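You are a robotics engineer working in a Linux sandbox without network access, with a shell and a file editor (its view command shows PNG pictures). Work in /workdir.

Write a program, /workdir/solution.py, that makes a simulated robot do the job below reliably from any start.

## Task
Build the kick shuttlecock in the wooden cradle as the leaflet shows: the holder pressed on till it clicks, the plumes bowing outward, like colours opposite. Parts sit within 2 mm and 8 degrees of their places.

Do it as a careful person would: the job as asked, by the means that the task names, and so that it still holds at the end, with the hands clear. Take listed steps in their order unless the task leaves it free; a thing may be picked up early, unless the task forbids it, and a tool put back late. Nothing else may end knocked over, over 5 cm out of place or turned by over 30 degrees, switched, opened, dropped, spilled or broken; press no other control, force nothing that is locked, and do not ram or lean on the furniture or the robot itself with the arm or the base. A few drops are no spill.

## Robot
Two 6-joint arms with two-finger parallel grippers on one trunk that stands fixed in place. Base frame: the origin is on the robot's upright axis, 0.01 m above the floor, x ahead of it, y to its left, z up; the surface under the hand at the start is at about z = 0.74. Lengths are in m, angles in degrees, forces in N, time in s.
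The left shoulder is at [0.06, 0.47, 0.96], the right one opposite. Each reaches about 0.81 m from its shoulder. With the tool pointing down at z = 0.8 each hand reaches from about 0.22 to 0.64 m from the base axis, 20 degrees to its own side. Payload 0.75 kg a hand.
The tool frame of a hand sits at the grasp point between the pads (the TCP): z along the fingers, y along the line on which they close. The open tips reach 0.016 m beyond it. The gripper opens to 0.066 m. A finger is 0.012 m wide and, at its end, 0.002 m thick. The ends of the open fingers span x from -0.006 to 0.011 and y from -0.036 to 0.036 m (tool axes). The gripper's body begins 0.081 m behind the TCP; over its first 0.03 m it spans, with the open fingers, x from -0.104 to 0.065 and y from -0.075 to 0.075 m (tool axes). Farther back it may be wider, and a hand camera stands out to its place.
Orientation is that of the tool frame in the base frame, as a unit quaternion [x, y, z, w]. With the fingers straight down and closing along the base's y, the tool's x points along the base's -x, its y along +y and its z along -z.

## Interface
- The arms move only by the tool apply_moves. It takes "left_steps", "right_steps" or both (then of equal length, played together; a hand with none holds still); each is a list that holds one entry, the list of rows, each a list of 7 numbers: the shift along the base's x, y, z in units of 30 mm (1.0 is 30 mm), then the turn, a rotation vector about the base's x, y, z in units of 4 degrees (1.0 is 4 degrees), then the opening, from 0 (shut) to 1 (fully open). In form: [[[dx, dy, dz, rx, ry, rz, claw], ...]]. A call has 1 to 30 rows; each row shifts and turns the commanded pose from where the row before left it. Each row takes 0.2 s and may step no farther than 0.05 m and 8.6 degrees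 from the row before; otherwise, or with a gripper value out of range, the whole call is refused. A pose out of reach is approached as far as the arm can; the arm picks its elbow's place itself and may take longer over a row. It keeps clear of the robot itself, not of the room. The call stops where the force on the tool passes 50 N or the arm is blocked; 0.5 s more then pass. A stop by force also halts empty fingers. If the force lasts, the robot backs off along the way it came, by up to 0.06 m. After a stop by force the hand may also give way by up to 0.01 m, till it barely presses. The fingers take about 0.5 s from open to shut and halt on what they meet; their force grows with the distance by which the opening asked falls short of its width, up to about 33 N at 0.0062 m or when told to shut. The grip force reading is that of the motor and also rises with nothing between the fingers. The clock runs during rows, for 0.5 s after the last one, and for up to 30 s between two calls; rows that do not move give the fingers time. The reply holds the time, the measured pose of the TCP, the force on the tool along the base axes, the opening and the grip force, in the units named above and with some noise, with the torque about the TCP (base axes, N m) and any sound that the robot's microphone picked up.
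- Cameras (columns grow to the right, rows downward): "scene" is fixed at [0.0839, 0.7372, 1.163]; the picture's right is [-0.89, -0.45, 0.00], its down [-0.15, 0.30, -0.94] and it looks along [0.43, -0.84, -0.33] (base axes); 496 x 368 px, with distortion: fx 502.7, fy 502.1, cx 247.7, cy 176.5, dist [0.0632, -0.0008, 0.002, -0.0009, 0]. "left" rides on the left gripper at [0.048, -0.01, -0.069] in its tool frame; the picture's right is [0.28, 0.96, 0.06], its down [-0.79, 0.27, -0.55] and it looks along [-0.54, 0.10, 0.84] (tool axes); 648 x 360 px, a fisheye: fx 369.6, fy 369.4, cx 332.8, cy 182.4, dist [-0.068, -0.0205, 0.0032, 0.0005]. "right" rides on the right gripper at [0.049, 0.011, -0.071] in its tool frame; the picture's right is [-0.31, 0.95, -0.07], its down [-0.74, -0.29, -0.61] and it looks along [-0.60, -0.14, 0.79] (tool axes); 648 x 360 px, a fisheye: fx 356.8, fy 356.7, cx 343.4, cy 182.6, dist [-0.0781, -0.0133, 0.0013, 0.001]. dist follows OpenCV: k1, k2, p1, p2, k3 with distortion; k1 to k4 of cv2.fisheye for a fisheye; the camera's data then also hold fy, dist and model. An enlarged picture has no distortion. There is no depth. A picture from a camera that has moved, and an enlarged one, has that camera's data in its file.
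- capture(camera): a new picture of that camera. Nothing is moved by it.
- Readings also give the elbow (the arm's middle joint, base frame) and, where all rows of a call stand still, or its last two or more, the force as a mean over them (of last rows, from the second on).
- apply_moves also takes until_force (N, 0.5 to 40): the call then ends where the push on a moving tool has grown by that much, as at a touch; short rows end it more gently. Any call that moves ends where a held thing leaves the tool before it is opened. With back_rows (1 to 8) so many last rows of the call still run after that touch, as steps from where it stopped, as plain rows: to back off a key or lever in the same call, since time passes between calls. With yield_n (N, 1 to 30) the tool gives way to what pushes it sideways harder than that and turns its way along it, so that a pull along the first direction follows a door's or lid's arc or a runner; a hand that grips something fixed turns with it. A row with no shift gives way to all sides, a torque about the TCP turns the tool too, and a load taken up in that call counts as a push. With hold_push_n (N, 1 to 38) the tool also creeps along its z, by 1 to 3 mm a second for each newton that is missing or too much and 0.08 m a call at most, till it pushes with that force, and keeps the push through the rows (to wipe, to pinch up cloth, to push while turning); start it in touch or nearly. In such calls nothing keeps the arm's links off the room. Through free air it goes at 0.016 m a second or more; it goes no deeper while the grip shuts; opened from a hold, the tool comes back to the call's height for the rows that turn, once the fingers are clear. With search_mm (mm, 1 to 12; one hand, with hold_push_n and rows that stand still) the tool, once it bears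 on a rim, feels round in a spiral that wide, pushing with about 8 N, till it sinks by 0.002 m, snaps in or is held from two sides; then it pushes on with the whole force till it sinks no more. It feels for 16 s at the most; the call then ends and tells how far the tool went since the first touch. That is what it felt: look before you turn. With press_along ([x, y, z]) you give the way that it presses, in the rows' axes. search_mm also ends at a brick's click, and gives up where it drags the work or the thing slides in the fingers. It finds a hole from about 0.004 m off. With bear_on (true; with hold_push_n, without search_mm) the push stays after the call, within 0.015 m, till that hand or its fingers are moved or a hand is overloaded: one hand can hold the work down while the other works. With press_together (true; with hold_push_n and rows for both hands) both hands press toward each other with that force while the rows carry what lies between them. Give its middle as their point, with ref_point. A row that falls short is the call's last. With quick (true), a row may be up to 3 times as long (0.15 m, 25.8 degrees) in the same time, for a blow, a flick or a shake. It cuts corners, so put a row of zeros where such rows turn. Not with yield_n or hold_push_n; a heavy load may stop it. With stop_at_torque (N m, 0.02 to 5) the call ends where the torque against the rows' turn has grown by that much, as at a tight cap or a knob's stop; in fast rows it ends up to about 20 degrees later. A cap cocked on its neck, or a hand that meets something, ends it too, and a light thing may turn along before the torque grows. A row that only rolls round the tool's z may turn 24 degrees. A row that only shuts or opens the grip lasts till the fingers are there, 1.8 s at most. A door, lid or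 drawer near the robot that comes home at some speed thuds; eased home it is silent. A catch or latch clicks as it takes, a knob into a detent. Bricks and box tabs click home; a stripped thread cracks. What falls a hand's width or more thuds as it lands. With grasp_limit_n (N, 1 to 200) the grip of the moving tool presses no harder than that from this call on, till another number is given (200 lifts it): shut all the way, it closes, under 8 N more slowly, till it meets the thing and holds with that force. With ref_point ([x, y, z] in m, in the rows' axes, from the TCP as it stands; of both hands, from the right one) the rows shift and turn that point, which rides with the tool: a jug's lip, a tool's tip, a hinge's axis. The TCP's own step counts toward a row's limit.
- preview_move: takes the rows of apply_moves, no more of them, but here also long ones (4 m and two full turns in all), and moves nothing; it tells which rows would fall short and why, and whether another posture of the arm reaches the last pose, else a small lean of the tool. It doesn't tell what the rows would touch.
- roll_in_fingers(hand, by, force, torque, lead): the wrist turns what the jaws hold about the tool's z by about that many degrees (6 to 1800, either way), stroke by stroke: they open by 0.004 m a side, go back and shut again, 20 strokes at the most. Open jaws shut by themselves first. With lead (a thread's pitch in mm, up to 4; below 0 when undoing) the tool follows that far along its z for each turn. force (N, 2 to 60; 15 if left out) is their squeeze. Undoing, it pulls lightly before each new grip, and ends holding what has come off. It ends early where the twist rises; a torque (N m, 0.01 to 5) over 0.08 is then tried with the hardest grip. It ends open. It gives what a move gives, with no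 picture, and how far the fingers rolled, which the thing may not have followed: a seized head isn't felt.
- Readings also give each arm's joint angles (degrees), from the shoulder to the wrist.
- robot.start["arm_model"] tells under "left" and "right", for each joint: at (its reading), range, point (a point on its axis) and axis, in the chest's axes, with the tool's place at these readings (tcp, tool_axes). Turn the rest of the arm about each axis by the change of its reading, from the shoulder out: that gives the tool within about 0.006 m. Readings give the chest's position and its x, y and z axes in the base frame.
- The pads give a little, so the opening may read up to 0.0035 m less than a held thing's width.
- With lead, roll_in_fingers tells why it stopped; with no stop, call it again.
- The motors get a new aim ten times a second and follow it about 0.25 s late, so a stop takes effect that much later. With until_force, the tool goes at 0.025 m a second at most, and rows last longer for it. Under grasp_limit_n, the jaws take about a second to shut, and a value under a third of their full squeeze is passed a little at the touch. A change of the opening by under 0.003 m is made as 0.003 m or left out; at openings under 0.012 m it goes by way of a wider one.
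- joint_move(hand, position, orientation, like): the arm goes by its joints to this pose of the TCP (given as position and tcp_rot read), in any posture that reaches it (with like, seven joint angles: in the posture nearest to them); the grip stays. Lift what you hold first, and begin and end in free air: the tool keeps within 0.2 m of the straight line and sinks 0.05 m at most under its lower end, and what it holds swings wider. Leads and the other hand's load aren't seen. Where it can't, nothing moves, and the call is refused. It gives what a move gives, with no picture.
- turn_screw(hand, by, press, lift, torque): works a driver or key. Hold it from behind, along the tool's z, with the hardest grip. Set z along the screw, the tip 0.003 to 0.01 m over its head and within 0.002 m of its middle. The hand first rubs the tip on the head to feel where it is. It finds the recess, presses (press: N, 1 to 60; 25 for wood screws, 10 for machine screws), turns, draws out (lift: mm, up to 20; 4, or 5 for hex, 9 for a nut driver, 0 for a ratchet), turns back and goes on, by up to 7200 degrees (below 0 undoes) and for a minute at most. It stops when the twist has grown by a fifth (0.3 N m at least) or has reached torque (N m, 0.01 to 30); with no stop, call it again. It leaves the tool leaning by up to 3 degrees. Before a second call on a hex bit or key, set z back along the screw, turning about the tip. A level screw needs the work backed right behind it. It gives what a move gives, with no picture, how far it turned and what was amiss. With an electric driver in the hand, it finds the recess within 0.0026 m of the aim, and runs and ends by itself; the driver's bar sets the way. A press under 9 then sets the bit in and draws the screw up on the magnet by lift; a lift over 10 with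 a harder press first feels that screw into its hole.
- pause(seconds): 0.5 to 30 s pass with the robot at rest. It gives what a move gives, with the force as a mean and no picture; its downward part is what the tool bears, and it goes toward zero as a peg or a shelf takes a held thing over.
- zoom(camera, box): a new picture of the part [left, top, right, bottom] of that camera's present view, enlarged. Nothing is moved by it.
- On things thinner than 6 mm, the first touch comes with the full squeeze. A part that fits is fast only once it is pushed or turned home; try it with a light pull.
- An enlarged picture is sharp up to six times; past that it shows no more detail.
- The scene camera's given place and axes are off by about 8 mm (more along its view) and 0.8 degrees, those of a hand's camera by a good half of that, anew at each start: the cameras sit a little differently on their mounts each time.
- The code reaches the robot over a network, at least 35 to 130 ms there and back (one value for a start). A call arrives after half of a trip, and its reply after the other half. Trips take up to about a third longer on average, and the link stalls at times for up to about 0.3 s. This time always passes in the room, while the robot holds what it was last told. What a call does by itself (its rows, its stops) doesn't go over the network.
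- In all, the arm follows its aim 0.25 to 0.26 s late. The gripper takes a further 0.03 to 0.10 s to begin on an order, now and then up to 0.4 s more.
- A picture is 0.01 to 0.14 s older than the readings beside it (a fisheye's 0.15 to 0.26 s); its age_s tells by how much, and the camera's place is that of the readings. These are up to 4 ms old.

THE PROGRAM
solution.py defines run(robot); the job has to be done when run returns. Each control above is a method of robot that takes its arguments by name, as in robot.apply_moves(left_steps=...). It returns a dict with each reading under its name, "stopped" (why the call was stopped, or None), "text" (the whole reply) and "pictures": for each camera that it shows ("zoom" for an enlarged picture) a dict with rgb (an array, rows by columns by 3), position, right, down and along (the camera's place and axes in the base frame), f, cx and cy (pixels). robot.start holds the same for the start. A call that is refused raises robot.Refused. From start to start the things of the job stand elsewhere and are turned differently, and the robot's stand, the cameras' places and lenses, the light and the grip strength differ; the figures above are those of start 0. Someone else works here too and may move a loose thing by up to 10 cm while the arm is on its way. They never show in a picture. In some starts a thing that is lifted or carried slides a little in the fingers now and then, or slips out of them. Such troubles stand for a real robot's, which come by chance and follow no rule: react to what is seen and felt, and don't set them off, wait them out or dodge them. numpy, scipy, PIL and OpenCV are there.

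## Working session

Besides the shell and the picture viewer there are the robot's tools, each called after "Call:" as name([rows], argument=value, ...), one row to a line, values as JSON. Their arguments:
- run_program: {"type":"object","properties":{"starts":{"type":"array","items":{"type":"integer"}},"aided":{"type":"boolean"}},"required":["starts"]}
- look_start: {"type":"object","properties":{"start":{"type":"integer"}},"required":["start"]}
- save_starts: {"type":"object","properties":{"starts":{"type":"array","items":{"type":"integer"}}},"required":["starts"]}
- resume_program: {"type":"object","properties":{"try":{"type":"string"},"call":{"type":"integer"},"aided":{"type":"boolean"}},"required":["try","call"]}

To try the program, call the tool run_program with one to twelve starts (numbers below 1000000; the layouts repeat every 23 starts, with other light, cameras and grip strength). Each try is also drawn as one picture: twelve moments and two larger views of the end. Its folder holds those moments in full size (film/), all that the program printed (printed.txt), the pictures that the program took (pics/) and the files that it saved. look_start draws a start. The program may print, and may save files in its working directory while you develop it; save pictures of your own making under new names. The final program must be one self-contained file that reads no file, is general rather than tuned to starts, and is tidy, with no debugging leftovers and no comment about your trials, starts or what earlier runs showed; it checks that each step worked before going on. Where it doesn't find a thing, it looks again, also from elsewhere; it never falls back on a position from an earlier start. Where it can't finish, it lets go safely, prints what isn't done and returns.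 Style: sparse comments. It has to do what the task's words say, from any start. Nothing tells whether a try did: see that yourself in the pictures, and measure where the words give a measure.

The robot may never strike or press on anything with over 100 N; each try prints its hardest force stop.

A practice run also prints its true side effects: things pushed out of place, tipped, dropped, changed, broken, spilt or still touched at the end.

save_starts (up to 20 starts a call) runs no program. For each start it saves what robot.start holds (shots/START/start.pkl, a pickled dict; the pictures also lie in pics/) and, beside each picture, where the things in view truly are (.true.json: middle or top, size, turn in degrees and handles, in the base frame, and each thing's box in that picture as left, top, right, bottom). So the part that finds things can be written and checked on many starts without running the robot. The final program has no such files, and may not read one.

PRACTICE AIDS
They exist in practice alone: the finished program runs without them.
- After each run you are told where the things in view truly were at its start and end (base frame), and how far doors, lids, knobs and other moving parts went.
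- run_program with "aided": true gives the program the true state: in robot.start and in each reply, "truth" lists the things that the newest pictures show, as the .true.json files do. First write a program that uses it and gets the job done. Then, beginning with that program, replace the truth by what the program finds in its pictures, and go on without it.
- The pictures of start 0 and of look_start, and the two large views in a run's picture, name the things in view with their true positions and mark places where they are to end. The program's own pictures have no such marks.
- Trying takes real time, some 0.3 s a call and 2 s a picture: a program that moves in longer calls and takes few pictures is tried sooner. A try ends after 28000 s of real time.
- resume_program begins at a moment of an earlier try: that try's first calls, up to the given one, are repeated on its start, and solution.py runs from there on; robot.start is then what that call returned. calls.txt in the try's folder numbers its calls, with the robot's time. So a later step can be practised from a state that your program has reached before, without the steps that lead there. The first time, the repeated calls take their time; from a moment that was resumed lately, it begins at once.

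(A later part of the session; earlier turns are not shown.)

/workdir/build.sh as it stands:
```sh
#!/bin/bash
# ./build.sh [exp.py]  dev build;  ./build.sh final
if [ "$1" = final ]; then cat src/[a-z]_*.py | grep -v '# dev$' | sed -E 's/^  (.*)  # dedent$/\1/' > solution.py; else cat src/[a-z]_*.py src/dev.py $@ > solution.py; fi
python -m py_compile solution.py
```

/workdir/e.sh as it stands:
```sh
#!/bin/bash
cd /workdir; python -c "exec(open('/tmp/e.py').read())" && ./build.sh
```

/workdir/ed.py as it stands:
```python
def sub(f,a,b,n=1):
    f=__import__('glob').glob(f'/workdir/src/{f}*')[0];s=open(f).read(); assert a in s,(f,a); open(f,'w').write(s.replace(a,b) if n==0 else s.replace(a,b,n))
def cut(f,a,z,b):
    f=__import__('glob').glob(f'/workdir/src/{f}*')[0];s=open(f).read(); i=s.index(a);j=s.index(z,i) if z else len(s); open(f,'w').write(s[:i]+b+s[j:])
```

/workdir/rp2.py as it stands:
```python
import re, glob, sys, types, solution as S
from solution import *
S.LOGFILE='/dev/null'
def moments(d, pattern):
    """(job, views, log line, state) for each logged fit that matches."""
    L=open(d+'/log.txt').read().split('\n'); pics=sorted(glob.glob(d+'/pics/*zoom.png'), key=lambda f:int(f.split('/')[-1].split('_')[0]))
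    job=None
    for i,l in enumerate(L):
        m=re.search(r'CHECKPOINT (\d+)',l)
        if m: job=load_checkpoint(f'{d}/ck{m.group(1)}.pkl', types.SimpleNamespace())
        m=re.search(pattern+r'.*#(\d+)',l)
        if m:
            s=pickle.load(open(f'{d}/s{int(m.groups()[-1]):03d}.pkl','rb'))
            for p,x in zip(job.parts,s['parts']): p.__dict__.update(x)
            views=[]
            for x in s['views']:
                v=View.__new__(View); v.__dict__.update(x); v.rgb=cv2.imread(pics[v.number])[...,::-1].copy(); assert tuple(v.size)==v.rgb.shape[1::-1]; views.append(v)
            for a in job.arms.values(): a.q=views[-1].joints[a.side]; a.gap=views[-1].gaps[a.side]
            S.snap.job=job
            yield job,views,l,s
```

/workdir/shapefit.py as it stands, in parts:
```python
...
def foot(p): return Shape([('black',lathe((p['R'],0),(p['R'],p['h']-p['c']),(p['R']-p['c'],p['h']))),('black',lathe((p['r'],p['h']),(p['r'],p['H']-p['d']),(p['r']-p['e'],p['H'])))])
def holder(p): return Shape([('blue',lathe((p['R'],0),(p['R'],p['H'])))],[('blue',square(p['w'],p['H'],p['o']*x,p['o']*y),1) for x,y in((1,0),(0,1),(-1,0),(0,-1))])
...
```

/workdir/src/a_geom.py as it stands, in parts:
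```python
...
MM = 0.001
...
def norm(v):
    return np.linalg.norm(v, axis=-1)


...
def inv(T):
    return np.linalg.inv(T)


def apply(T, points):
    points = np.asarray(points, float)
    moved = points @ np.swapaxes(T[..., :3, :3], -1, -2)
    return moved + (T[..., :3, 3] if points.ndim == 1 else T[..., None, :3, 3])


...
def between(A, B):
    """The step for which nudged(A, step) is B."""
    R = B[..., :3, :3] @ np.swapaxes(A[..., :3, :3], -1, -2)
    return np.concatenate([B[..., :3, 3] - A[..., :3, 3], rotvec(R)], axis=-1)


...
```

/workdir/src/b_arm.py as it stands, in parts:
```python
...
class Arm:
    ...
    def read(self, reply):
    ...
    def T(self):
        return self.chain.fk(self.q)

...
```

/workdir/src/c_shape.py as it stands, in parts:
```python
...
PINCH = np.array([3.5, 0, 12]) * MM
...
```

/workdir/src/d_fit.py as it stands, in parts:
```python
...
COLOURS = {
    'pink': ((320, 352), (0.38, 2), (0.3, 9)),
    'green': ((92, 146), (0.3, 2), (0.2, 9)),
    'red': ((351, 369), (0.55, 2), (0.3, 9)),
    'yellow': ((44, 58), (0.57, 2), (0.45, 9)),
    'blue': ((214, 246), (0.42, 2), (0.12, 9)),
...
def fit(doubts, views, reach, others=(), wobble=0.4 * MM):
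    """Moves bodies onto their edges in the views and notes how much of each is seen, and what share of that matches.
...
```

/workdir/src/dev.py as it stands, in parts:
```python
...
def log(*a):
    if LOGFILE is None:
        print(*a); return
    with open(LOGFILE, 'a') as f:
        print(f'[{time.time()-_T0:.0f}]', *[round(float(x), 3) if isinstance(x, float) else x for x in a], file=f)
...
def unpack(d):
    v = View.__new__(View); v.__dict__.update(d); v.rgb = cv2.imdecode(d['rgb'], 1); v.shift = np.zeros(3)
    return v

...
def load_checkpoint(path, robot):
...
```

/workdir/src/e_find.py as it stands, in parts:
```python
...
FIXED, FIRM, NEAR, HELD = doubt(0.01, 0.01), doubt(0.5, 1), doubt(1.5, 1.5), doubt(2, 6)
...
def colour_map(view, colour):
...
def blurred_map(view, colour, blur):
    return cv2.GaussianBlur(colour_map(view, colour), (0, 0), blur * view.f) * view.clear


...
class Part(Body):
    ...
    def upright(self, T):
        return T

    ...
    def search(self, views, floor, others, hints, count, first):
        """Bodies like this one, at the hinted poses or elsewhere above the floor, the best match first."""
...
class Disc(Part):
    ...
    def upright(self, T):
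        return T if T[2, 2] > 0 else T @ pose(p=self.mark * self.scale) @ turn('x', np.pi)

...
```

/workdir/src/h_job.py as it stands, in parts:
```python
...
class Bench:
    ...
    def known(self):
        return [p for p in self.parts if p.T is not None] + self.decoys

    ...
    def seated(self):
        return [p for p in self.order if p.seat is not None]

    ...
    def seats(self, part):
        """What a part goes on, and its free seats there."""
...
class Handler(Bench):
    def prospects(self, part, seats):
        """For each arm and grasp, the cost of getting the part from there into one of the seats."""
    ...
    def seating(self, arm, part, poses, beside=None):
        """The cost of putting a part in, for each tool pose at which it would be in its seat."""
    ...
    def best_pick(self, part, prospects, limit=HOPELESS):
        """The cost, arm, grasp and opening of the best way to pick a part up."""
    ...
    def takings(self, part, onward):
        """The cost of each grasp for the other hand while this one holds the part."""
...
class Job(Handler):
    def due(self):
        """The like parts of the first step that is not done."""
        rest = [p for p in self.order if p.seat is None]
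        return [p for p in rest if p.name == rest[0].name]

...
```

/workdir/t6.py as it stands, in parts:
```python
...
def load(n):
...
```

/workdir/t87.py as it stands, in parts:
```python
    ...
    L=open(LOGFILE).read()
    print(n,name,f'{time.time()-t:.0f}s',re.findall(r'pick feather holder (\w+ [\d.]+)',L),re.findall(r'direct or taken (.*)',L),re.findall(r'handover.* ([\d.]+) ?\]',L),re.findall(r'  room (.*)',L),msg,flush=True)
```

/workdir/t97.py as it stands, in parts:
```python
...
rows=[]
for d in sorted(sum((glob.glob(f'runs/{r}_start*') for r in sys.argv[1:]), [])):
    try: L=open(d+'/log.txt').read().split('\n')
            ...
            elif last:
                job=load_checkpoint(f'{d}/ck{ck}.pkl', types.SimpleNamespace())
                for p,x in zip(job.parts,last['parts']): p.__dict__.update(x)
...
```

```bash
cd /workdir && ls runs/*/views1.pkl | wc -l; ls sv | head -5; sed -n 1,135p src/e_find.py
```

```text
95
c0.pkl
c1.pkl
c10.pkl
c12.pkl
c13.pkl


# ---------------------------------------------------------------- finding the parts

def doubt(shift, turn):
    return np.r_[shift * np.full(3, MM), turn * np.full(3, DEG), 1e-5]


FIXED, FIRM, NEAR, HELD = doubt(0.01, 0.01), doubt(0.5, 1), doubt(1.5, 1.5), doubt(2, 6)
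SEATED, LEVEL, LOOSE = doubt((0.7, 0.7, 2), 3), doubt(10, (0.3, 0.3, 20)), doubt(10, 20)
ANY_SIZE = np.r_[np.zeros(6), 0.05]
FAINT, FAIR, GOOD, SURE = 0.28, 0.4, 0.55, 0.68
STROKE = 0.01
AREA = np.array([(0.2, -0.5), (0.76, 0.5)])


def freedom(T):
    return LEVEL if abs(T[2, 2]) > 0.9999 else LOOSE


def sample(image, uv):
    flat = np.float32(uv).reshape(-1, 2)
    rows = np.resize(flat, (len(flat) // 4096 + 1, min(len(flat), 4096), 2))
    return np.float32(cv2.remap(image, rows, None, cv2.INTER_LINEAR)).ravel()[:len(flat)].reshape(uv.shape[:-1])


@lru_cache(24)
def colour_map(view, colour):
    like = likeness(colour, view.image)
    if colour == 'white':
        pale = view.image.min(-1)
        ridge = cv2.morphologyEx(pale, cv2.MORPH_TOPHAT, np.ones((int(0.02 * view.f) * 2 + 1,) * 2))
        like *= np.clip(5 * ridge / (pale + 0.01) - 0.4, 0, 1)
    return np.uint8(255 * like)


@lru_cache(64)
def blurred_map(view, colour, blur):
    return cv2.GaussianBlur(colour_map(view, colour), (0, 0), blur * view.f) * view.clear


def evidence(views, colour, points, blur=0.002):
    """How much the views agree that these points of the room have this colour."""
    total = count = 0
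    for view in views:
        uv = view.project(points)
        total, count = total + sample(blurred_map(view, colour, blur), uv), count + sample(view.clear, uv)
    return total / 255 / np.maximum(count + 0.3, 2.5)


def showing(views, point, most=8):
    good = [v for v in views if sample(v.clear, v.project([point]))[0] > 0.5]
    return sorted(good, key=lambda v: norm(v.T[:3, 3] - point))[:most]


class Part(Body):
    """A body that is looked for by a ring of its colour and pinched across its width at one of the heights in grips.

    It enters its seat at the height entry, is let go at the height rest and then comes to one of its outcomes.
    """
    width, grips, skews, squeeze = 0, (), (0,), 200
    level, entry, rest, lean = 0, 0, 0, 8
    lookalikes, seat, aims = (), None, ()

    def __init__(self, name, shape, colour, ring_height, ring_radii):
        super().__init__(shape)
        self.name, self.colour = name, colour
        self.mark, self.radii = ring_height * MM * UP, np.array(ring_radii) * MM

    @property
    def mm(self):
        return MM * self.scale

    @property
    def opening(self):
        return round(self.width * self.mm + STROKE, 3)

    def axis_at(self, height):
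        return pose(p=height * self.mm * UP)

    def awkwardness(self, height, yaw, lean):
        return np.minimum(0.6 * lean ** 2, 1.5)

    def settled(self, yaw):
        """The yaw to which a pinch at this yaw turns the part."""
        return yaw

    def pinched(self):
        """Where shutting fingers bring the part in their frame."""
        axis = self.axis_at(self.pivot[2] / self.mm)
        A = self.T @ axis
        along = unit(A[:3, 2] * [1, 0, 1])
        R = rot(unit(np.cross(A[:3, 2], along)) * np.arcsin(abs(A[1, 2]))) @ A[:3, :3]
        yaw = angle_about(along, R[:, 1], np.eye(3)[1])
        return pose(R, A[:3, 3] * [1, 0, 1]) @ turn('z', yaw - self.settled(yaw)) @ inv(axis)

    def slips(self, count):
        """Poses in the hand that the part may have slipped to, the likelier ones first."""
        spread = np.sqrt(np.arange(count) / 40) * np.c_[[20 * DEG, 35 * DEG, 6 * MM]]
        swing, roll, slide = np.random.default_rng(0).normal(0, spread)
        axis = self.axis_at(self.pivot[2] / self.mm)
        rolled = self.T @ axis @ turn('z', roll * (not self.shape.round)) @ pose(p=np.outer(slide, UP)) @ inv(axis)
        return pose(p=PINCH) @ turn('y', swing) @ pose(p=-PINCH) @ rolled

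    def fills(self, gap):
        """Whether the part can be between fingers that have shut this far."""
        return gap > self.width * self.mm / 4

    def upright(self, T):
        return T

    def outcomes(self):
        return [pose()]

    def marked_at(self, R, place):
        return pose(R, place - R @ self.mark * self.scale)

    def patterns(self, x, y):
        r, (inner, outer) = np.hypot(x, y), self.radii * self.scale
        yield (r >= inner) & (r <= outer), (r < inner - 4 * MM) | (abs(r - outer - 8 * MM) < 4 * MM)

    def spots(self, views, floor):
        """The places in the work area whose colours look most like this part's."""
        (low, high), cell = np.c_[AREA, (floor, floor + 0.06)], np.array([2.5, 2.5, 4]) * MM
        points = np.stack(np.meshgrid(*map(np.arange, low, high, cell), indexing='ij'), axis=-1)
        colour = np.stack([evidence(views, self.colour, layer) for layer in np.moveaxis(points, 2, 0)], axis=-1)
        score = reduce(np.maximum, (cv2.filter2D(colour, -1, on / on.sum() - off / off.sum())
                                    for on, off in self.patterns(*np.mgrid[-16:17, -16:17] * cell[0])))
        peaks = (score == ndimage.maximum_filter(score, (7, 7, 5))) & (score > 0.12)
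        return points[peaks][np.argsort(-score[peaks] * self.promise(views, points[peaks]))]

    def promise(self, views, places):
        return 1

    def guesses(self, views, place, floor, fallen):
```

```bash
cd /workdir && cat > t99.py <<'EOF'
from rp2 import *
S.snap_=S.snap
def nosnap(*a): return ''
old=dict(COLOURS)
sets=[{}, dict(yellow=((41,55),(0.57,2),(0.45,9)), red=((350,372),(0.55,2),(0.3,9))), dict(yellow=((39,55),(0.57,2),(0.45,9)), red=((349,373),(0.52,2),(0.3,9)))]
for d in sorted(glob.glob('runs/063_start*'))[int(sys.argv[1])::2]:
    for name in 'yellow','red':
        res=[]
        for job,views,l,s in moments(d,f'refit {name} disc'):
            p=getattr(job,name)
            if len(views)<2 or not p.hand: continue
            row=[]; T0=p.T; Ts=[]
            for c in sets:
                COLOURS.update(old); COLOURS.update(c); p.T=T0
                fit({p:HELD},views,5*MM,job.known(),1.5*MM); row.append(p.match); Ts.append(p.T)
            res.append(row+[norm(between(Ts[0],Ts[1])[:3])/MM])
        res=np.array(res); print(d[-3:],name,'mean',res.mean(0),'min',res.min(0)[:3])
EOF
(OMP_NUM_THREADS=1 python t99.py 0 > /tmp/a.txt & OMP_NUM_THREADS=1 python t99.py 1 > /tmp/b.txt; wait); cat /tmp/a.txt /tmp/b.txt | sort -k2,2 -s
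```

```text
100 red mean [0.67 0.7  0.71 0.05] min [0.63 0.66 0.67]
104 red mean [0.82 0.82 0.83 0.01] min [0.81 0.82 0.83]
148 red mean [0.71 0.74 0.75 0.09] min [0.65 0.68 0.69]
t93 red mean [0.82 0.84 0.84 0.03] min [0.8  0.82 0.83]
t98 red mean [0.78 0.8  0.81 0.06] min [0.77 0.79 0.8 ]
101 red mean [0.66 0.66 0.68 0.04] min [0.62 0.62 0.64]
125 red mean [0.71 0.78 0.8  0.11] min [0.67 0.75 0.77]
t92 red mean [0.8  0.82 0.83 0.03] min [0.78 0.82 0.83]
t94 red mean [0.71 0.71 0.73 0.02] min [0.65 0.65 0.67]
t99 red mean [0.79 0.79 0.8  0.03] min [0.78 0.78 0.79]
100 yellow mean [0.84 0.85 0.85 0.02] min [0.84 0.84 0.84]
104 yellow mean [0.57 0.66 0.7  0.46] min [0.29 0.31 0.36]
148 yellow mean [0.76 0.77 0.76 0.04] min [0.71 0.71 0.71]
t93 yellow mean [0.79 0.79 0.79 0.15] min [0.7  0.66 0.66]
t98 yellow mean [0.81 0.82 0.82 0.02] min [0.8  0.81 0.81]
101 yellow mean [0.65 0.67 0.67 0.12] min [0.61 0.63 0.63]
125 yellow mean [0.81 0.81 0.81 0.01] min [0.8 0.8 0.8]
t92 yellow mean [0.79 0.79 0.79 0.03] min [0.76 0.76 0.76]
t94 yellow mean [0.69 0.73 0.73 0.09] min [0.62 0.67 0.67]
t99 yellow mean [0.72 0.78 0.8  0.09] min [0.71 0.76 0.78]
```

```bash
cd /workdir && cat > /tmp/e.py <<'EOF'
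from ed import *
sub('d_', "'red': ((351, 369), (0.55, 2), (0.3, 9)),", "'red': ((349, 372), (0.54, 2), (0.3, 9)),")
sub('d_', "'yellow': ((44, 58), (0.57, 2), (0.45, 9)),", "'yellow': ((40, 55), (0.57, 2), (0.45, 9)),")
EOF
./e.sh; cat > t100.py <<'EOF'
from rp2 import *
got=[]
S.log=lambda *a: got.append(a)
for f in sorted(glob.glob('runs/*/views1.pkl'))[::-1][int(sys.argv[1])::2]:
    d=f[:-11]
    m=re.search(r'CHECKPOINT (\d+) survey 1',open(d+'/log.txt').read())
    try:
        job=load_checkpoint(f'{d}/ck{m.group(1)}.pkl', types.SimpleNamespace())
        views=[unpack(x) for x in pickle.load(open(f,'rb'))]
        row=[]
        for p in job.red, job.yellow:
            if p.seat is not None or p.T is None: continue
            found=p.search(views, job.table-0.004, [job.cradle,job.foot,job.holder] if job.foot.T is not None and job.holder.T is not None else [job.cradle], [], 1, True)
            row+=[p.name[:3], round(norm(p.upright(found[0].T)[:3,3]-p.T[:3,3])/MM,1) if found else 999, got[-1][1][:3]]
        print(d[5:],*row,flush=True)
    except Exception as e: print(d, 'skip', repr(e)[:60])
    colour_map.cache_clear(); blurred_map.cache_clear()
EOF
(OMP_NUM_THREADS=1 timeout 540 python t100.py 0 > /tmp/a.txt & OMP_NUM_THREADS=1 timeout 540 python t100.py 1 > /tmp/b.txt; wait); cat /tmp/a.txt /tmp/b.txt | wc -l; python - <<'EOF'
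import re
for l in open('/tmp/a.txt').read().split('\n')+open('/tmp/b.txt').read().split('\n'):
    bad='skip' in l
    for d,m in re.findall(r'(?:red|yel) ([\d.]+) \[([^\]]*)\]',l):
        m=[float(x) for x in m.split()]+[0,0]
        bad|=float(d)>1.5 or m[0]<0.7 or m[1]>0.45
    if bad: print(l)
EOF
```

```text
95
063_start92 red 0.0 [0.87 0.25] yel 0.1 [0.86 0.46]
```

```bash
cd /workdir && cat > t101.py <<'EOF'
from rp2 import *
for d in [f'runs/{r}' for r in sys.argv[1:]]:
    L=open(d+'/log.txt').read()
    for ck,kind,name in re.findall(r'CHECKPOINT (\d+) (held|done) (\w+) plume',L):
        job=load_checkpoint(f'{d}/ck{ck}.pkl', types.SimpleNamespace())
        if not job.due() or len(job.seated())<6: continue
        ch=job.due(); base,seats=job.seats(ch[0]); seats=seats[seats[:,0,3]>seats[:,0,3].max()-MM]
        part=max(ch,key=lambda p:bool(p.hand)); t=time.time(); pr=job.prospects(part,base.T@seats)
        if part.hand:
            arm=job.arms[part.hand]; old=re.findall(r'direct or taken (.*)',L[:L.index(f'CHECKPOINT {ck} ')])[-1]
            print(d[5:],ck,'held',name,job.seating(arm,part,base.T@seats[0]@inv(part.T)).round(2),job.takings(part,pr[arm.other]).min().round(2),'was',old,flush=True)
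        else:
            best=min((job.best_pick(p,pr) for p in ch if p.T is not None),key=lambda b:b[0])
            old=re.search(r'pick \w+ plume (\w+ [\d.]+) [\d.]+ (\[.*?\])',L[L.index(f'CHECKPOINT {ck} '):])
            print(d[5:],ck,'pick',round(best[0],2),best[1].side,apply(best[2],PINCH)/MM,'was',*old.groups(),round(time.time()-t),flush=True)
EOF
(OMP_NUM_THREADS=1 timeout 540 python t101.py 063_start104 053_start69 052_start55 > /tmp/a.txt 2>&1 & OMP_NUM_THREADS=1 timeout 540 python t101.py 052_start90 053_start256 063_start101 > /tmp/b.txt 2>&1; wait); cat /tmp/a.txt /tmp/b.txt
```

```text
063_start104 384 pick 6.28 right [ 1.9  -0.   46.41] was right 6.257 [ 1.9  -0.   46.41] 14
063_start104 495 held pink 0.04 3.59 was 0.035 3.466
063_start104 520 pick 5.9 right [ 1.9   0.   46.41] was right 5.312 [ 3.3  -0.   54.85] 21
063_start104 541 held green 31.62 5.49 was 5.849 5.423
053_start69 532 pick 7.74 right [ 1.73  0.   42.27] was right 7.204 [ 1.73  0.   42.27] 15
053_start69 598 held pink 2.33 4.46 was 0.691 4.088
053_start69 644 pick 3.77 left [ 1.73  0.   42.27] was left 3.73 [ 1.73  0.   42.27] 20
053_start69 681 held green 0.42 4.8 was 0.259 4.768
053_start69 744 pick 4.44 right [ 0.22  0.   27.86] was right 4.422 [ 0.22  0.   27.86] 6
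053_start69 787 held green 0.11 4.55 was 0.094 4.529
052_start55 394 pick 5.33 left [ 0.    0.   10.92] was left 4.698 [ 0.    0.   10.92] 13
052_start55 466 held pink 0.18 4.33 was 0.175 3.699
052_start55 496 pick 5.82 left [ 0.22  0.   28.8 ] was left 5.306 [ 0.22  0.   28.8 ] 18
052_start55 552 held green 2.74 6.18 was 1.086 5.658
052_start55 582 pick 4.22 right [ 0.22  0.   28.8 ] was right 4.202 [ 0.22  0.   28.8 ] 6
052_start55 628 held green 0.23 4.46 was 0.207 4.445
052_start90 331 pick 2.47 right [ 36.44   0.   118.13] was right 2.174 [ 0.22  0.   28.55] 7
052_start90 355 held pink 4.05 4.96 was 1.434 4.467
052_start90 393 pick 6.54 right [ 1.77  0.   43.31] was right 6.343 [ 1.77  0.   43.31] 21
052_start90 462 held green 0.37 4.55 was 0.211 4.444
052_start90 493 pick 6.51 right [ 1.77  0.   43.31] was right 6.304 [ 1.77  0.   43.31] 11
052_start90 534 held green 1.73 6.3 was 1.706 6.216
053_start256 591 pick 4.41 right [ 1.83  0.   44.73] was right 4.4 [ 1.83  0.   44.73] 7
053_start256 625 held pink 0.16 4.3 was 0.151 3.795
053_start256 666 pick 6.48 left [ 1.83  0.   44.73] was left 4.822 [ 1.83  0.   44.73] 12
053_start256 709 held green 3.92 7.49 was 1.624 5.836
053_start256 763 pick 3.82 left [ 1.83  0.   44.73] was left 3.706 [ 1.83  0.   44.73] 7
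053_start256 805 held green 0.47 4.8 was 0.397 4.688
063_start101 467 pick 4.69 right [ 1.78  0.   43.57] was right 3.461 [ 1.78  0.   43.57] 11
063_start101 492 held pink 3.52 6.09 was 2.421 5.401
063_start101 521 pick 5.88 right [ 1.78  0.   43.57] was right 5.743 [ 1.78  0.   43.57] 13
063_start101 578 held green 1.45 6.11 was 1.237 5.786
063_start101 619 pick 4.02 right [ 0.22  0.   28.72] was right 4.003 [ 0.22  0.   28.72] 7
063_start101 663 held green 0.06 4.46 was 0.046 4.441
```

```bash
cd /workdir && ./build.sh && cp -r src old/src_064
```

```text
(no output)
```

Call:
run_program(starts=[104,127,107,108,110,111,112,115,116,117])

```text
start 104: the program ran to its end; ended at 1367 s after 711 calls; force stops 0; side effects: none; picture: runs/064_start104/film.png
truly, at the start (base frame, m): rubber foot middle [0.315, -0.045, 0.766], turned -138.0 degrees; steel washer middle [0.512, -0.002, 0.772], turned -100.0 degrees; red disc middle [0.438, 0.017, 0.773], turned 71.0 degrees; yellow disc middle [0.585, -0.022, 0.773], turned 88.0 degrees; pink plume middle [0.654, -0.255, 0.759], turned -174.0 degrees; green plume middle [0.312, -0.215, 0.757], turned -167.0 degrees; pink plume middle [0.432, -0.071, 0.764], turned -36.0 degrees; green plume middle [0.597, -0.307, 0.757], turned -112.0 degrees; feather holder middle [0.28, 0.054, 0.766], turned -108.0 degrees; peg board middle [0.517, -0.004, 0.765], turned -105.0 degrees; tension disc middle [0.607, 0.099, 0.772], turned 70.0 degrees; feather block middle [0.513, -0.233, 0.764], turned -98.0 degrees; tension disc middle [0.629, 0.159, 0.772], turned 70.0 degrees; tension buffer middle [0.672, 0.075, 0.766], turned 70.0 degrees; parts board middle [0.688, 0.103, 0.765], turned -110.0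 degrees; brass pillar middle [0.694, 0.135, 0.775], turned 70.0 degrees
truly, at the end (base frame, m): rubber foot middle [0.464, -0.126, 0.779], turned -154.0 degrees; steel washer middle [0.463, -0.126, 0.777], turned -54.0 degrees; red disc middle [0.464, -0.125, 0.779], turned 84.0 degrees; yellow disc middle [0.464, -0.125, 0.782], turned 132.0 degrees; pink plume middle [0.462, -0.159, 0.861], turned -100.0 degrees; green plume middle [0.496, -0.135, 0.861], turned -10.0 degrees; pink plume middle [0.465, -0.092, 0.861], turned 80.0 degrees; green plume middle [0.432, -0.118, 0.861], turned 170.0 degrees; feather holder middle [0.464, -0.126, 0.797], turned -100.0 degrees; folded red t-shirt middle [0.508, -0.536, 0.783], turned -97.0 degrees; folded red t-shirt middle [0.511, -0.532, 0.762], turned -100.0 degrees; spool seat middle [0.624, 0.549, 0.757], turned 69.0 degrees; feather block middle [0.512, -0.232, 0.764], turned -98.0 degrees
Trouble: the feather holder is not where it was expected
The shuttlecock is built.

start 127: the program ran to its end; ended at 1358 s after 697 calls; force stops 0; side effects: none; picture: runs/064_start127/film.png
truly, at the start (base frame, m): rubber foot middle [0.315, -0.045, 0.766], turned -138.0 degrees; steel washer middle [0.512, -0.002, 0.772], turned -100.0 degrees; red disc middle [0.438, 0.017, 0.773], turned 71.0 degrees; yellow disc middle [0.585, -0.022, 0.773], turned 88.0 degrees; pink plume middle [0.654, -0.255, 0.759], turned -175.0 degrees; green plume middle [0.312, -0.215, 0.757], turned -167.0 degrees; pink plume middle [0.433, -0.07, 0.764], turned -36.0 degrees; green plume middle [0.597, -0.307, 0.757], turned -112.0 degrees; feather holder middle [0.28, 0.054, 0.766], turned -108.0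 degrees; feather block middle [0.513, -0.233, 0.764], turned -98.0 degrees; peg board middle [0.517, -0.004, 0.765], turned -105.0 degrees; tension disc middle [0.607, 0.099, 0.772], turned 70.0 degrees; folded red t-shirt middle [0.508, -0.536, 0.783], turned -97.0 degrees
truly, at the end (base frame, m): rubber foot middle [0.464, -0.126, 0.779], turned 148.0 degrees; steel washer middle [0.464, -0.126, 0.777], turned -39.0 degrees; red disc middle [0.464, -0.126, 0.779], turned 88.0 degrees; yellow disc middle [0.464, -0.127, 0.782], turned 134.0 degrees; pink plume middle [0.464, -0.159, 0.861], turned -98.0 degrees; green plume middle [0.496, -0.135, 0.861], turned -8.0 degrees; pink plume middle [0.471, -0.094, 0.861], turned 82.0 degrees; green plume middle [0.432, -0.122, 0.861], turned 172.0 degrees; feather holder middle [0.464, -0.126, 0.797], turned -98.0 degrees; folded red t-shirt middle [0.508, -0.536, 0.783], turned -97.0 degrees; folded red t-shirt middle [0.511, -0.532, 0.762], turned -100.0 degrees; feather block middle [0.513, -0.233, 0.764], turned -98.0 degrees
The shuttlecock is built.

start 107: the program ran to its end; ended at 1109 s after 601 calls; force stops 0; side effects: none; picture: runs/064_start107/film.png
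truly, at the start (base frame, m): rubber foot middle [0.322, -0.198, 0.764], turned 1.0 degrees; steel washer middle [0.483, -0.12, 0.771], turned 88.0 degrees; red disc middle [0.557, -0.106, 0.771], turned 92.0 degrees; yellow disc middle [0.408, -0.135, 0.771], turned -94.0 degrees; pink plume middle [0.39, 0.005, 0.755], turned 94.0 degrees; green plume middle [0.312, -0.33, 0.755], turned -49.0 degrees; pink plume middle [0.588, -0.199, 0.755], turned -140.0 degrees; green plume middle [0.589, -0.407, 0.755], turned -101.0 degrees; feather holder middle [0.532, -0.052, 0.764], turned -162.0 degrees; feather block middle [0.492, -0.312, 0.762], turned -78.0 degrees; tension disc middle [0.554, 0.034, 0.771], turned 70.0 degrees; peg board middle [0.489, -0.119, 0.763], turned -79.0 degrees; tension disc middle [0.576, 0.095, 0.771], turned 70.0 degrees; tension buffer middle [0.621, 0.009, 0.765], turned 70.0 degrees; brass pillar middle [0.644, 0.071, 0.773], turned 70.0 degrees; parts board middle [0.637, 0.038, 0.763], turned -110.0 degrees
truly, at the end (base frame, m): rubber foot middle [0.465, -0.225, 0.777], turned -14.0 degrees; red disc middle [0.465, -0.224, 0.777], turned 120.0 degrees; yellow disc middle [0.465, -0.224, 0.78], turned -93.0 degrees; pink plume middle [0.46, -0.258, 0.859], turned -91.0 degrees; green plume middle [0.432, -0.225, 0.859], turned 179.0 degrees; pink plume middle [0.469, -0.192, 0.859], turned 89.0 degrees; green plume middle [0.498, -0.224, 0.859], turned -1.0 degrees; feather holder middle [0.465, -0.225, 0.795], turned 89.0 degrees; thread spool middle [0.525, 0.597, 0.777], turned 41.0 degrees; feather block middle [0.492, -0.312, 0.762], turned -78.0 degrees; folded red t-shirt middle [0.562, -0.626, 0.781], turned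 -89.0 degrees; spool seat middle [0.572, 0.507, 0.756], turned 66.0 degrees; folded red t-shirt middle [0.565, -0.622, 0.761], turned -92.0 degrees
The shuttlecock is built.

start 108: the program ran to its end; ended at 1450 s after 727 calls; force stops 0; side effects: none; picture: runs/064_start108/film.png
truly, at the start (base frame, m): rubber foot middle [0.443, -0.315, 0.769], turned -172.0 degrees; steel washer middle [0.481, 0.028, 0.775], turned -85.0 degrees; red disc middle [0.551, 0.01, 0.775], turned 96.0 degrees; yellow disc middle [0.411, 0.045, 0.775], turned 72.0 degrees; pink plume middle [0.28, -0.23, 0.76], turned 14.0 degrees; green plume middle [0.63, -0.278, 0.76], turned -73.0 degrees; pink plume middle [0.552, -0.128, 0.76], turned 158.0 degrees; green plume middle [0.415, -0.104, 0.76], turned -57.0 degrees; feather holder middle [0.305, -0.039, 0.769], turned 40.0 degrees; peg board middle [0.487, 0.026, 0.768], turned -104.0 degrees; tension disc middle [0.595, 0.104, 0.774], turned 69.0 degrees; feather block middle [0.474, -0.248, 0.767], turned -94.0 degrees; tension disc middle [0.616, 0.16, 0.774], turned 69.0 degrees; folded red t-shirt middle [0.5, -0.547, 0.787], turned -98.0 degrees; tension buffer middle [0.655, 0.081, 0.77], turned 69.0 degrees; folded red t-shirt middle [0.504, -0.543, 0.766], turned -101.0 degrees
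truly, at the end (base frame, m): rubber foot middle [0.463, -0.135, 0.781], turned 173.0 degrees; steel washer middle [0.463, -0.135, 0.779], turned -145.0 degrees; red disc middle [0.462, -0.135, 0.781], turned 142.0 degrees; yellow disc middle [0.463, -0.135, 0.784], turned 89.0 degrees; pink plume middle [0.466, -0.104, 0.859], turned 80.0 degrees; green plume middle [0.433, -0.126, 0.859], turned 170.0 degrees; pink plume middle [0.454, -0.165, 0.859], turned -100.0 degrees; green plume middle [0.493, -0.144, 0.858], turned -10.0 degrees; feather holder middle [0.463, -0.135, 0.798], turned -10.0 degrees; folded red t-shirt middle [0.5, -0.547, 0.787], turned -98.0 degrees; folded red t-shirt middle [0.504, -0.543, 0.766], turned -101.0 degrees; feather block middle [0.471, -0.247, 0.767], turned -94.0 degrees
The shuttlecock is built.

start 110: the program ran to its end; ended at 2332 s after 1035 calls; force stops 0; side effects: none; picture: runs/064_start110/film.png
truly, at the start (base frame, m): rubber foot middle [0.35, 0.349, 0.755], turned -147.0 degrees; steel washer middle [0.43, 0.289, 0.76], turned 102.0 degrees; red disc middle [0.365, 0.282, 0.76], turned -61.0 degrees; yellow disc middle [0.497, 0.297, 0.76], turned 87.0 degrees; pink plume middle [0.51, 0.162, 0.747], turned 162.0 degrees; green plume middle [0.639, 0.126, 0.747], turned 142.0 degrees; pink plume middle [0.381, -0.042, 0.745], turned 71.0 degrees; green plume middle [0.393, 0.086, 0.747], turned 77.0 degrees; feather holder middle [0.259, 0.066, 0.754], turned 86.0 degrees; feather block middle [0.47, 0.029, 0.753], turned -83.0 degrees; tension disc middle [0.466, 0.466, 0.764], turned 96.0 degrees; tension disc middle [0.472, 0.398, 0.764], turned 96.0 degrees; peg board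 middle [0.436, 0.29, 0.754], turned -84.0 degrees; brass pillar middle [0.541, 0.474, 0.766], turned 96.0 degrees; tension buffer middle [0.547, 0.405, 0.757], turned 96.0 degrees; parts board middle [0.549, 0.44, 0.756], turned -84.0 degrees
truly, at the end (base frame, m): rubber foot middle [0.444, 0.143, 0.766], turned 124.0 degrees; steel washer middle [0.444, 0.143, 0.764], turned 145.0 degrees; red disc middle [0.444, 0.143, 0.766], turned -98.0 degrees; yellow disc middle [0.444, 0.143, 0.769], turned 26.0 degrees; pink plume middle [0.441, 0.171, 0.838], turned 96.0 degrees; green plume middle [0.648, 0.028, 0.758], turned 100.0 degrees; pink plume middle [0.451, 0.114, 0.838], turned -84.0 degrees; green plume middle [0.473, 0.147, 0.838], turned 7.0 degrees; feather holder middle [0.444, 0.143, 0.782], turned 96.0 degrees; tension disc middle [0.466, 0.466, 0.764], turned 96.0 degrees; tension disc middle [0.472, 0.398, 0.764], turned 96.0 degrees; brass pillar middle [0.541, 0.474, 0.766], turned 96.0 degrees; tension buffer middle [0.547, 0.405, 0.757], turned 96.0 degrees; parts board middle [0.549, 0.44, 0.756], turned -84.0 degrees; thread guide middle [0.628, 0.413, 0.783], turned 96.0 degrees; peg board middle [0.437, 0.29, 0.754], turned -84.0 degrees
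Trouble: the green plume is not where it was expected
Trouble: the left arm was stopped: stopped in row 5 (left hand): the held thing left the tool; the commanded pose is now the measured one
Trouble: the green plume is not where it was expected
Trouble: the green plume is not where it was expected
Trouble: no hand can take the green plume to its place
Trouble: no hand can take the green plume to its place
Trouble: no hand can take the green plume to its place
Trouble: no hand can take the green plume to its place
Trouble: no hand can take the green plume to its place
Trouble: no hand can take the green plume to its place
Trouble: no hand can take the green plume to its place
Not done: green plume

start 111: the program ran to its end; ended at 1252 s after 659 calls; force stops 0; side effects: none; picture: runs/064_start111/film.png
truly, at the start (base frame, m): rubber foot middle [0.547, -0.073, 0.769], turned -28.0 degrees; steel washer middle [0.464, 0.004, 0.775], turned 86.0 degrees; red disc middle [0.535, -0.001, 0.776], turned -108.0 degrees; yellow disc middle [0.395, 0.008, 0.776], turned -101.0 degrees; pink plume middle [0.299, -0.028, 0.761], turned -11.0 degrees; green plume middle [0.414, -0.179, 0.761], turned 71.0 degrees; pink plume middle [0.637, -0.15, 0.761], turned -77.0 degrees; green plume middle [0.449, -0.054, 0.77], turned -138.0 degrees; feather holder middle [0.395, -0.059, 0.769], turned -167.0 degrees; feather block middle [0.513, -0.245, 0.767], turned -92.0 degrees; peg board middle [0.471, 0.003, 0.768], turned -93.0 degrees; tension disc middle [0.529, 0.086, 0.775], turned 98.0 degrees; tension disc middle [0.521, 0.145, 0.775], turned 98.0 degrees; folded red t-shirt middle [0.535, -0.528, 0.787], turned -92.0 degrees; folded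 red t-shirt middle [0.538, -0.524, 0.767], turned -95.0 degrees; brass pillar middle [0.586, 0.155, 0.78], turned 98.0 degrees
truly, at the end (base frame, m): rubber foot middle [0.458, -0.122, 0.781], turned 18.0 degrees; steel washer middle [0.458, -0.122, 0.779], turned 42.0 degrees; red disc middle [0.458, -0.122, 0.781], turned -45.0 degrees; yellow disc middle [0.458, -0.122, 0.784], turned -113.0 degrees; pink plume middle [0.462, -0.092, 0.857], turned 86.0 degrees; green plume middle [0.428, -0.124, 0.857], turned 176.0 degrees; pink plume middle [0.456, -0.153, 0.857], turned -94.0 degrees; green plume middle [0.488, -0.128, 0.857], turned -4.0 degrees; feather holder middle [0.458, -0.122, 0.798], turned 86.0 degrees; folded red t-shirt middle [0.535, -0.528, 0.787], turned -92.0 degrees; folded red t-shirt middle [0.538, -0.524, 0.767], turned -95.0 degrees; feather block middle [0.513, -0.245, 0.767], turned -92.0 degrees
The shuttlecock is built.

start 112: the program ran to its end; ended at 1481 s after 806 calls; force stops 0; side effects: none; picture: runs/064_start112/film.png
truly, at the start (base frame, m): rubber foot middle [0.398, -0.155, 0.772], turned -47.0 degrees; steel washer middle [0.432, -0.074, 0.778], turned 73.0 degrees; red disc middle [0.364, -0.066, 0.778], turned -104.0 degrees; yellow disc middle [0.5, -0.083, 0.778], turned -91.0 degrees; pink plume middle [0.462, -0.342, 0.763], turned 62.0 degrees; green plume middle [0.56, -0.193, 0.775], turned 58.0 degrees; pink plume middle [0.49, -0.14, 0.762], turned 17.0 degrees; green plume middle [0.65, -0.282, 0.763], turned -55.0 degrees; feather holder middle [0.519, -0.012, 0.772], turned 176.0 degrees; peg board middle [0.437, -0.075, 0.771], turned -97.0 degrees; feather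 block middle [0.49, -0.293, 0.77], turned -101.0 degrees; tension disc middle [0.667, 0.055, 0.779], turned 128.0 degrees; folded red t-shirt middle [0.527, -0.59, 0.791], turned -100.0 degrees; folded red t-shirt middle [0.531, -0.586, 0.77], turned -102.0 degrees; tension disc middle [0.704, 0.008, 0.779], turned 128.0 degrees; brass pillar middle [0.719, 0.095, 0.783], turned 128.0 degrees
truly, at the end (base frame, m): rubber foot middle [0.502, -0.178, 0.784], turned -92.0 degrees; steel washer middle [0.502, -0.177, 0.782], turned 103.0 degrees; red disc middle [0.502, -0.178, 0.784], turned -75.0 degrees; yellow disc middle [0.502, -0.178, 0.787], turned -62.0 degrees; pink plume middle [0.509, -0.149, 0.858], turned 79.0 degrees; green plume middle [0.532, -0.18, 0.858], turned -12.0 degrees; pink plume middle [0.497, -0.207, 0.858], turned -101.0 degrees; green plume middle [0.473, -0.172, 0.858], turned 169.0 degrees; feather holder middle [0.502, -0.178, 0.8], turned 79.0 degrees; folded red t-shirt middle [0.527, -0.59, 0.791], turned -100.0 degrees; folded red t-shirt middle [0.531, -0.586, 0.77], turned -102.0 degrees; feather block middle [0.49, -0.293, 0.77], turned -101.0 degrees
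The shuttlecock is built.

start 115: the program ran to its end; ended at 1345 s after 687 calls; force stops 0; side effects: none; picture: runs/064_start115/film.png
truly, at the start (base frame, m): rubber foot middle [0.358, -0.084, 0.753], turned -109.0 degrees; steel washer middle [0.487, 0.064, 0.758], turned -73.0 degrees; red disc middle [0.418, 0.065, 0.759], turned 81.0 degrees; yellow disc middle [0.556, 0.064, 0.759], turned -72.0 degrees; pink plume middle [0.585, -0.06, 0.745], turned 12.0 degrees; green plume middle [0.414, 0.192, 0.745], turned 34.0 degrees; pink plume middle [0.643, -0.075, 0.745], turned -9.0 degrees; green plume middle [0.67, -0.191, 0.745], turned 129.0 degrees; feather holder middle [0.274, -0.197, 0.753], turned 111.0 degrees; peg board middle [0.492, 0.065, 0.752], turned -90.0 degrees; tension disc middle [0.533, 0.152, 0.76], turned 95.0 degrees; feather block middle [0.504, -0.173, 0.751], turned -110.0 degrees; tension disc middle [0.527, 0.216, 0.76], turned 95.0 degrees; tension buffer middle [0.602, 0.159, 0.754], turned 95.0 degrees; brass pillar middle [0.596, 0.222, 0.762], turned 95.0 degrees; parts board middle [0.604, 0.191, 0.753], turned -85.0 degrees
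truly, at the end (base frame, m): rubber foot middle [0.468, -0.065, 0.764], turned -137.0 degrees; steel washer middle [0.468, -0.065, 0.762], turned -46.0 degrees; red disc middle [0.468, -0.065, 0.764], turned 14.0 degrees; yellow disc middle [0.467, -0.065, 0.767], turned -99.0 degrees; pink plume middle [0.465, -0.035, 0.839], turned 92.0 degrees; green plume middle [0.498, -0.065, 0.839], turned 2.0 degrees; pink plume middle [0.47, -0.095, 0.839], turned -88.0 degrees; green plume middle [0.438, -0.065, 0.839], turned -178.0 degrees; feather holder middle [0.468, -0.065, 0.781], turned -88.0 degrees; folded red t-shirt middle [0.579, -0.462, 0.771], turned -87.0 degrees; folded red t-shirt middle [0.582, -0.458, 0.75], turned -90.0 degrees; spool seat middle [0.542, 0.631, 0.745], turned 99.0 degrees
The shuttlecock is built.

start 116: the program ran to its end; ended at 1233 s after 690 calls; force stops 0; side effects: none; picture: runs/064_start116/film.png
truly, at the start (base frame, m): rubber foot middle [0.278, -0.188, 0.763], turned -87.0 degrees; steel washer middle [0.432, -0.006, 0.768], turned -91.0 degrees; red disc middle [0.363, 0.007, 0.769], turned -102.0 degrees; yellow disc middle [0.501, -0.018, 0.769], turned 68.0 degrees; pink plume middle [0.46, 0.075, 0.753], turned 61.0 degrees; green plume middle [0.496, -0.152, 0.763], turned 50.0 degrees; pink plume middle [0.338, -0.102, 0.753], turned -180.0 degrees; green plume middle [0.577, -0.127, 0.753], turned 94.0 degrees; feather holder middle [0.272, -0.021, 0.763], turned 48.0 degrees; feather block middle [0.43, -0.223, 0.761], turned -111.0 degrees; folded red t-shirt middle [0.465, -0.507, 0.781], turned -100.0 degrees; folded red t-shirt middle [0.469, -0.504, 0.76], turned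 -102.0 degrees; peg board middle [0.438, -0.007, 0.762], turned -100.0 degrees; tension disc middle [0.516, 0.15, 0.77], turned 55.0 degrees; tension disc middle [0.554, 0.203, 0.77], turned 55.0 degrees; tension buffer middle [0.574, 0.108, 0.764], turned 55.0 degrees
truly, at the end (base frame, m): rubber foot middle [0.442, -0.096, 0.774], turned -145.0 degrees; steel washer middle [0.443, -0.096, 0.772], turned -88.0 degrees; red disc middle [0.443, -0.096, 0.775], turned -115.0 degrees; yellow disc middle [0.443, -0.096, 0.777], turned 96.0 degrees; pink plume middle [0.441, -0.127, 0.851], turned -99.0 degrees; green plume middle [0.472, -0.105, 0.851], turned -9.0 degrees; pink plume middle [0.446, -0.065, 0.851], turned 81.0 degrees; green plume middle [0.413, -0.087, 0.851], turned 171.0 degrees; feather holder middle [0.442, -0.096, 0.792], turned -9.0 degrees; folded red t-shirt middle [0.465, -0.507, 0.781], turned -100.0 degrees; folded red t-shirt middle [0.469, -0.504, 0.76], turned -102.0 degrees; feather block middle [0.43, -0.223, 0.761], turned -111.0 degrees; spool seat middle [0.607, 0.596, 0.755], turned 105.0 degrees
The shuttlecock is built.

start 117: the program ran to its end; ended at 1201 s after 631 calls; force stops 0; side effects: none; picture: runs/064_start117/film.png
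truly, at the start (base frame, m): rubber foot middle [0.503, 0.018, 0.762], turned -94.0 degrees; steel washer middle [0.465, 0.093, 0.768], turned 125.0 degrees; red disc middle [0.398, 0.092, 0.768], turned 106.0 degrees; yellow disc middle [0.533, 0.094, 0.768], turned 99.0 degrees; pink plume middle [0.586, -0.189, 0.755], turned 61.0 degrees; green plume middle [0.265, -0.129, 0.755], turned 133.0 degrees; pink plume middle [0.34, 0.03, 0.755], turned -150.0 degrees; green plume middle [0.49, -0.072, 0.755], turned 81.0 degrees; feather holder middle [0.3, 0.106, 0.762], turned 52.0 degrees; peg board middle [0.471, 0.093, 0.761], turned -89.0 degrees; feather block middle [0.398, -0.156, 0.76], turned -98.0 degrees; tension disc middle [0.567, 0.215, 0.769], turned 95.0 degrees; tension disc middle [0.562, 0.276, 0.769], turned 95.0 degrees; tension buffer middle [0.634, 0.221, 0.764], turned 95.0 degrees; brass pillar middle [0.629, 0.282, 0.773], turned 95.0 degrees; parts board middle [0.636, 0.252, 0.762], turned -85.0 degrees
truly, at the end (base frame, m): rubber foot middle [0.438, -0.015, 0.774], turned -110.0 degrees; steel washer middle [0.438, -0.015, 0.772], turned 171.0 degrees; red disc middle [0.438, -0.015, 0.774], turned 166.0 degrees; yellow disc middle [0.438, -0.015, 0.776], turned 112.0 degrees; pink plume middle [0.436, -0.044, 0.846], turned -98.0 degrees; green plume middle [0.467, -0.015, 0.846], turned -8.0 degrees; pink plume middle [0.444, 0.014, 0.846], turned 82.0 degrees; green plume middle [0.41, -0.011, 0.846], turned 175.0 degrees; feather holder middle [0.438, -0.015, 0.79], turned -8.0 degrees; folded red t-shirt middle [0.489, -0.424, 0.781], turned -96.0 degrees; folded red t-shirt middle [0.492, -0.421, 0.76], turned -99.0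 degrees; tension disc middle [0.562, 0.276, 0.769], turned 95.0 degrees
The shuttlecock is built.
```

```bash
cd /workdir; n=$(grep -n "done green plume" runs/064_start110/log.txt | head -1 | cut -d: -f1); grep -n TROUBLE runs/064_start110/log.txt | cut -c1-200 | head -6; tail -n +$n runs/064_start110/log.txt | head -75 | cut -c1-190
```

```text
218:[1288] TROUBLE the green plume is not where it was expected build>mount>take>close_on
284:[1730] TROUBLE the left arm was stopped: stopped in row 5 (left hand): the held thing left the tool; the commanded pose is now the measured one build>mount>lift>glide>play
291:[1764] TROUBLE the green plume is not where it was expected build>free_hands>check_hold
298:[1810] TROUBLE the green plume is not where it was expected build>free_hands>check_hold
308:[1919] TROUBLE no hand can take the green plume to its place build>mount>take
317:[1990] TROUBLE no hand can take the green plume to its place build>mount>take
[1702] CHECKPOINT 610 done green plume
[1702]   direct [1.38 1.81]
[1703] pick green plume left 30.583 0.028 [ 34.5    0.   111.86] [ 0.25 -0.39 -0.89] [29.16 66.92 40.15 17.45 49.53 53.5 ]
[1711]   close green plume 0.84 217 [-0.23  0.04 -0.33 -0.05  0.31  0.07] #115
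[1713]   close green plume 0.839 178 [-0.39 -0.02 -0.29 -0.11  0.34  0.02] #116
[1717]   close green plume 0.84 179 [-0.4  -0.01 -0.19 -0.12  0.32 -0.  ] #117
[1720]   close green plume 0.844 181 [-0.5  -0.09 -0.39 -0.06  0.44  0.02] #118
[1730]   NOTE 1313.7 stopped in row 5 (left hand): the held thing left the tool; the commanded pose is now the measured one None
[1730] TROUBLE the left arm was stopped: stopped in row 5 (left hand): the held thing left the tool; the commanded pose is now the measured one build>mount>lift>glide>play
[1732]   refit green plume 0.498 135 1 [] [0. 0. 0.] #119
[1732]   hold 0.0 [-22.32 -21.38  -7.36  12.78 -16.44   5.93] pinch [ 37.36  -2.23 115.55]
[1739]   refit green plume 0.287 432 30 [] [-0.  -0.  -0.   0.9  0.2  0.8] #120
[1739]   hold 0.0 [-16.69 -30.52 -16.21  17.63  -8.23  -4.02] pinch [ 38.31  -2.32 113.86]
[1764]   refit green plume 0.314 475 110 [] [-0.   0.  -0.   0.1  0.1  0.1  0.2 -0.3  0.1] #121
[1764]   hold 0.0 [-30.39 -27.96  -9.04   9.45   2.77 -33.62] pinch [ 36.81  -4.55 117.97]
[1764] TROUBLE the green plume is not where it was expected build>free_hands>check_hold
[1773]   refit green plume 0.382 59 1 [] [-0. -0. -0.] #122
[1773]   hold 0.0 [20.45  5.11  1.7  -2.22  5.38  9.52] pinch [ 36.11  -4.97 118.06]
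[1780]   refit green plume 0.184 247 30 [] [ 0.  -0.   0.  -0.  -0.  -0.1] #123
[1780]   hold 0.0 [ 33.64 -14.23 -19.97   9.52  15.8    6.3 ] pinch [ 34.83  -3.23 117.41]
[1810]   refit green plume 0.206 605 120 [] [-0.  -0.   0.  -0.5 -0.1 -0.7  1.2 -0.4  1.3] #124
[1810]   hold 0.0 [ 12.94  17.42  13.32  -3.17 -18.01  34.12] pinch [ 49.44  -0.92 116.49]
[1810] TROUBLE the green plume is not where it was expected build>free_hands>check_hold
[1825] put down green plume 0.401 [ 0.33  0.68 -0.65  0.31  0.39  0.82] 0.073 0.088
[1903]   stack #125
[1903]     green plume 0.827 520.644 [-0.87  0.05  0.62 -0.33  4.28  1.4 ]
[1903]     pink plume 0.81 366.412 [-0.5  -1.2   0.68 -4.34  0.52  0.32]
[1903]     pink plume 0.779 448.391 [-0.37  0.42  0.36  4.37  4.    0.83]
[1903]     feather holder 0.567 343.382 [-0.42  0.45  0.13 -0.09 -0.18 -2.22]
[1908] green plume [0.84 0.02]
[1918] CHECKPOINT 726 survey 3 of 26 views
[1918]   direct [1.38 1.81]
[1919] TROUBLE no hand can take the green plume to its place build>mount>take
[1981]   stack #126
[1981]     green plume 0.758 409.404 [-0.98  0.03  0.89 -0.49  4.35  1.09]
[1981]     pink plume 0.747 260.72 [-0.6  -1.18  0.42 -4.33  0.34 -0.68]
[1981]     pink plume 0.756 405.715 [-0.54  0.72  0.47  4.46  3.97  0.83]
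[1981]     feather holder 0.573 270.949 [-0.4   0.46  0.17 -0.09 -0.14 -2.21]
[1981] green plume [0.85]
[1989] CHECKPOINT 772 survey 4 of 22 views
[1990]   direct [1.38 1.81]
[1990] TROUBLE no hand can take the green plume to its place build>mount>take
[2061]   stack #127
[2061]     green plume 0.766 459.249 [-0.81  0.19  0.78 -0.28  4.33  1.17]
[2061]     pink plume 0.79 384.111 [-0.59 -1.24  0.46 -4.44  0.35 -0.54]
[2061]     pink plume 0.738 456.504 [-0.45  0.78  0.57  4.65  3.93  0.95]
[2061]     feather holder 0.582 288.683 [-0.43  0.45  0.19 -0.08 -0.17 -2.2 ]
[2062] green plume [0.86]
[2071] CHECKPOINT 826 survey 5 of 26 views
[2071]   direct [1.38 1.81]
[2072] TROUBLE no hand can take the green plume to its place build>mount>take
[2140]   stack #128
[2140]     green plume 0.779 531.71 [-0.75  0.09  0.52 -0.46  4.22  0.92]
[2140]     pink plume 0.769 404.457 [-0.65 -0.99  0.2  -4.17  0.57 -0.15]
[2140]     pink plume 0.753 409.335 [-0.47  0.67  0.21  4.45  4.02  0.69]
[2140]     feather holder 0.607 324.992 [-0.44  0.45  0.22 -0.07 -0.17 -2.18]
[2141] green plume [0.84]
[2150] CHECKPOINT 878 survey 6 of 24 views
[2151]   direct [1.38 1.81]
[2151] TROUBLE no hand can take the green plume to its place build>mount>take
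[2224]   stack #129
[2224]     green plume 0.782 432.373 [-0.85  0.17  0.67 -0.33  4.33  1.17]
[2224]     pink plume 0.793 364.446 [-0.6  -1.14  0.75 -4.36  0.51  0.05]
[2224]     pink plume 0.753 432.348 [-0.31  0.57  0.32  4.28  3.87  0.87]
[2224]     feather holder 0.584 313.657 [-0.43  0.46  0.26 -0.06 -0.16 -2.18]
[2224] green plume [0.86]
[2234] CHECKPOINT 934 survey 7 of 26 views
[2234]   direct [1.38 1.81]
[2235] TROUBLE no hand can take the green plume to its place build>mount>take
[2302]   stack #130
[2302]     green plume 0.788 522.798 [-0.93  0.05  0.49 -0.42  4.27  1.22]
[2302]     pink plume 0.807 472.789 [-0.57 -1.07  0.4  -4.23  0.51  0.17]
[2302]     pink plume 0.749 450.352 [-0.48  0.63  0.43  4.43  3.97  0.79]
[2302]     feather holder 0.603 336.827 [-0.41  0.48  0.3  -0.06 -0.12 -2.16]
[2302] green plume [0.85]
```

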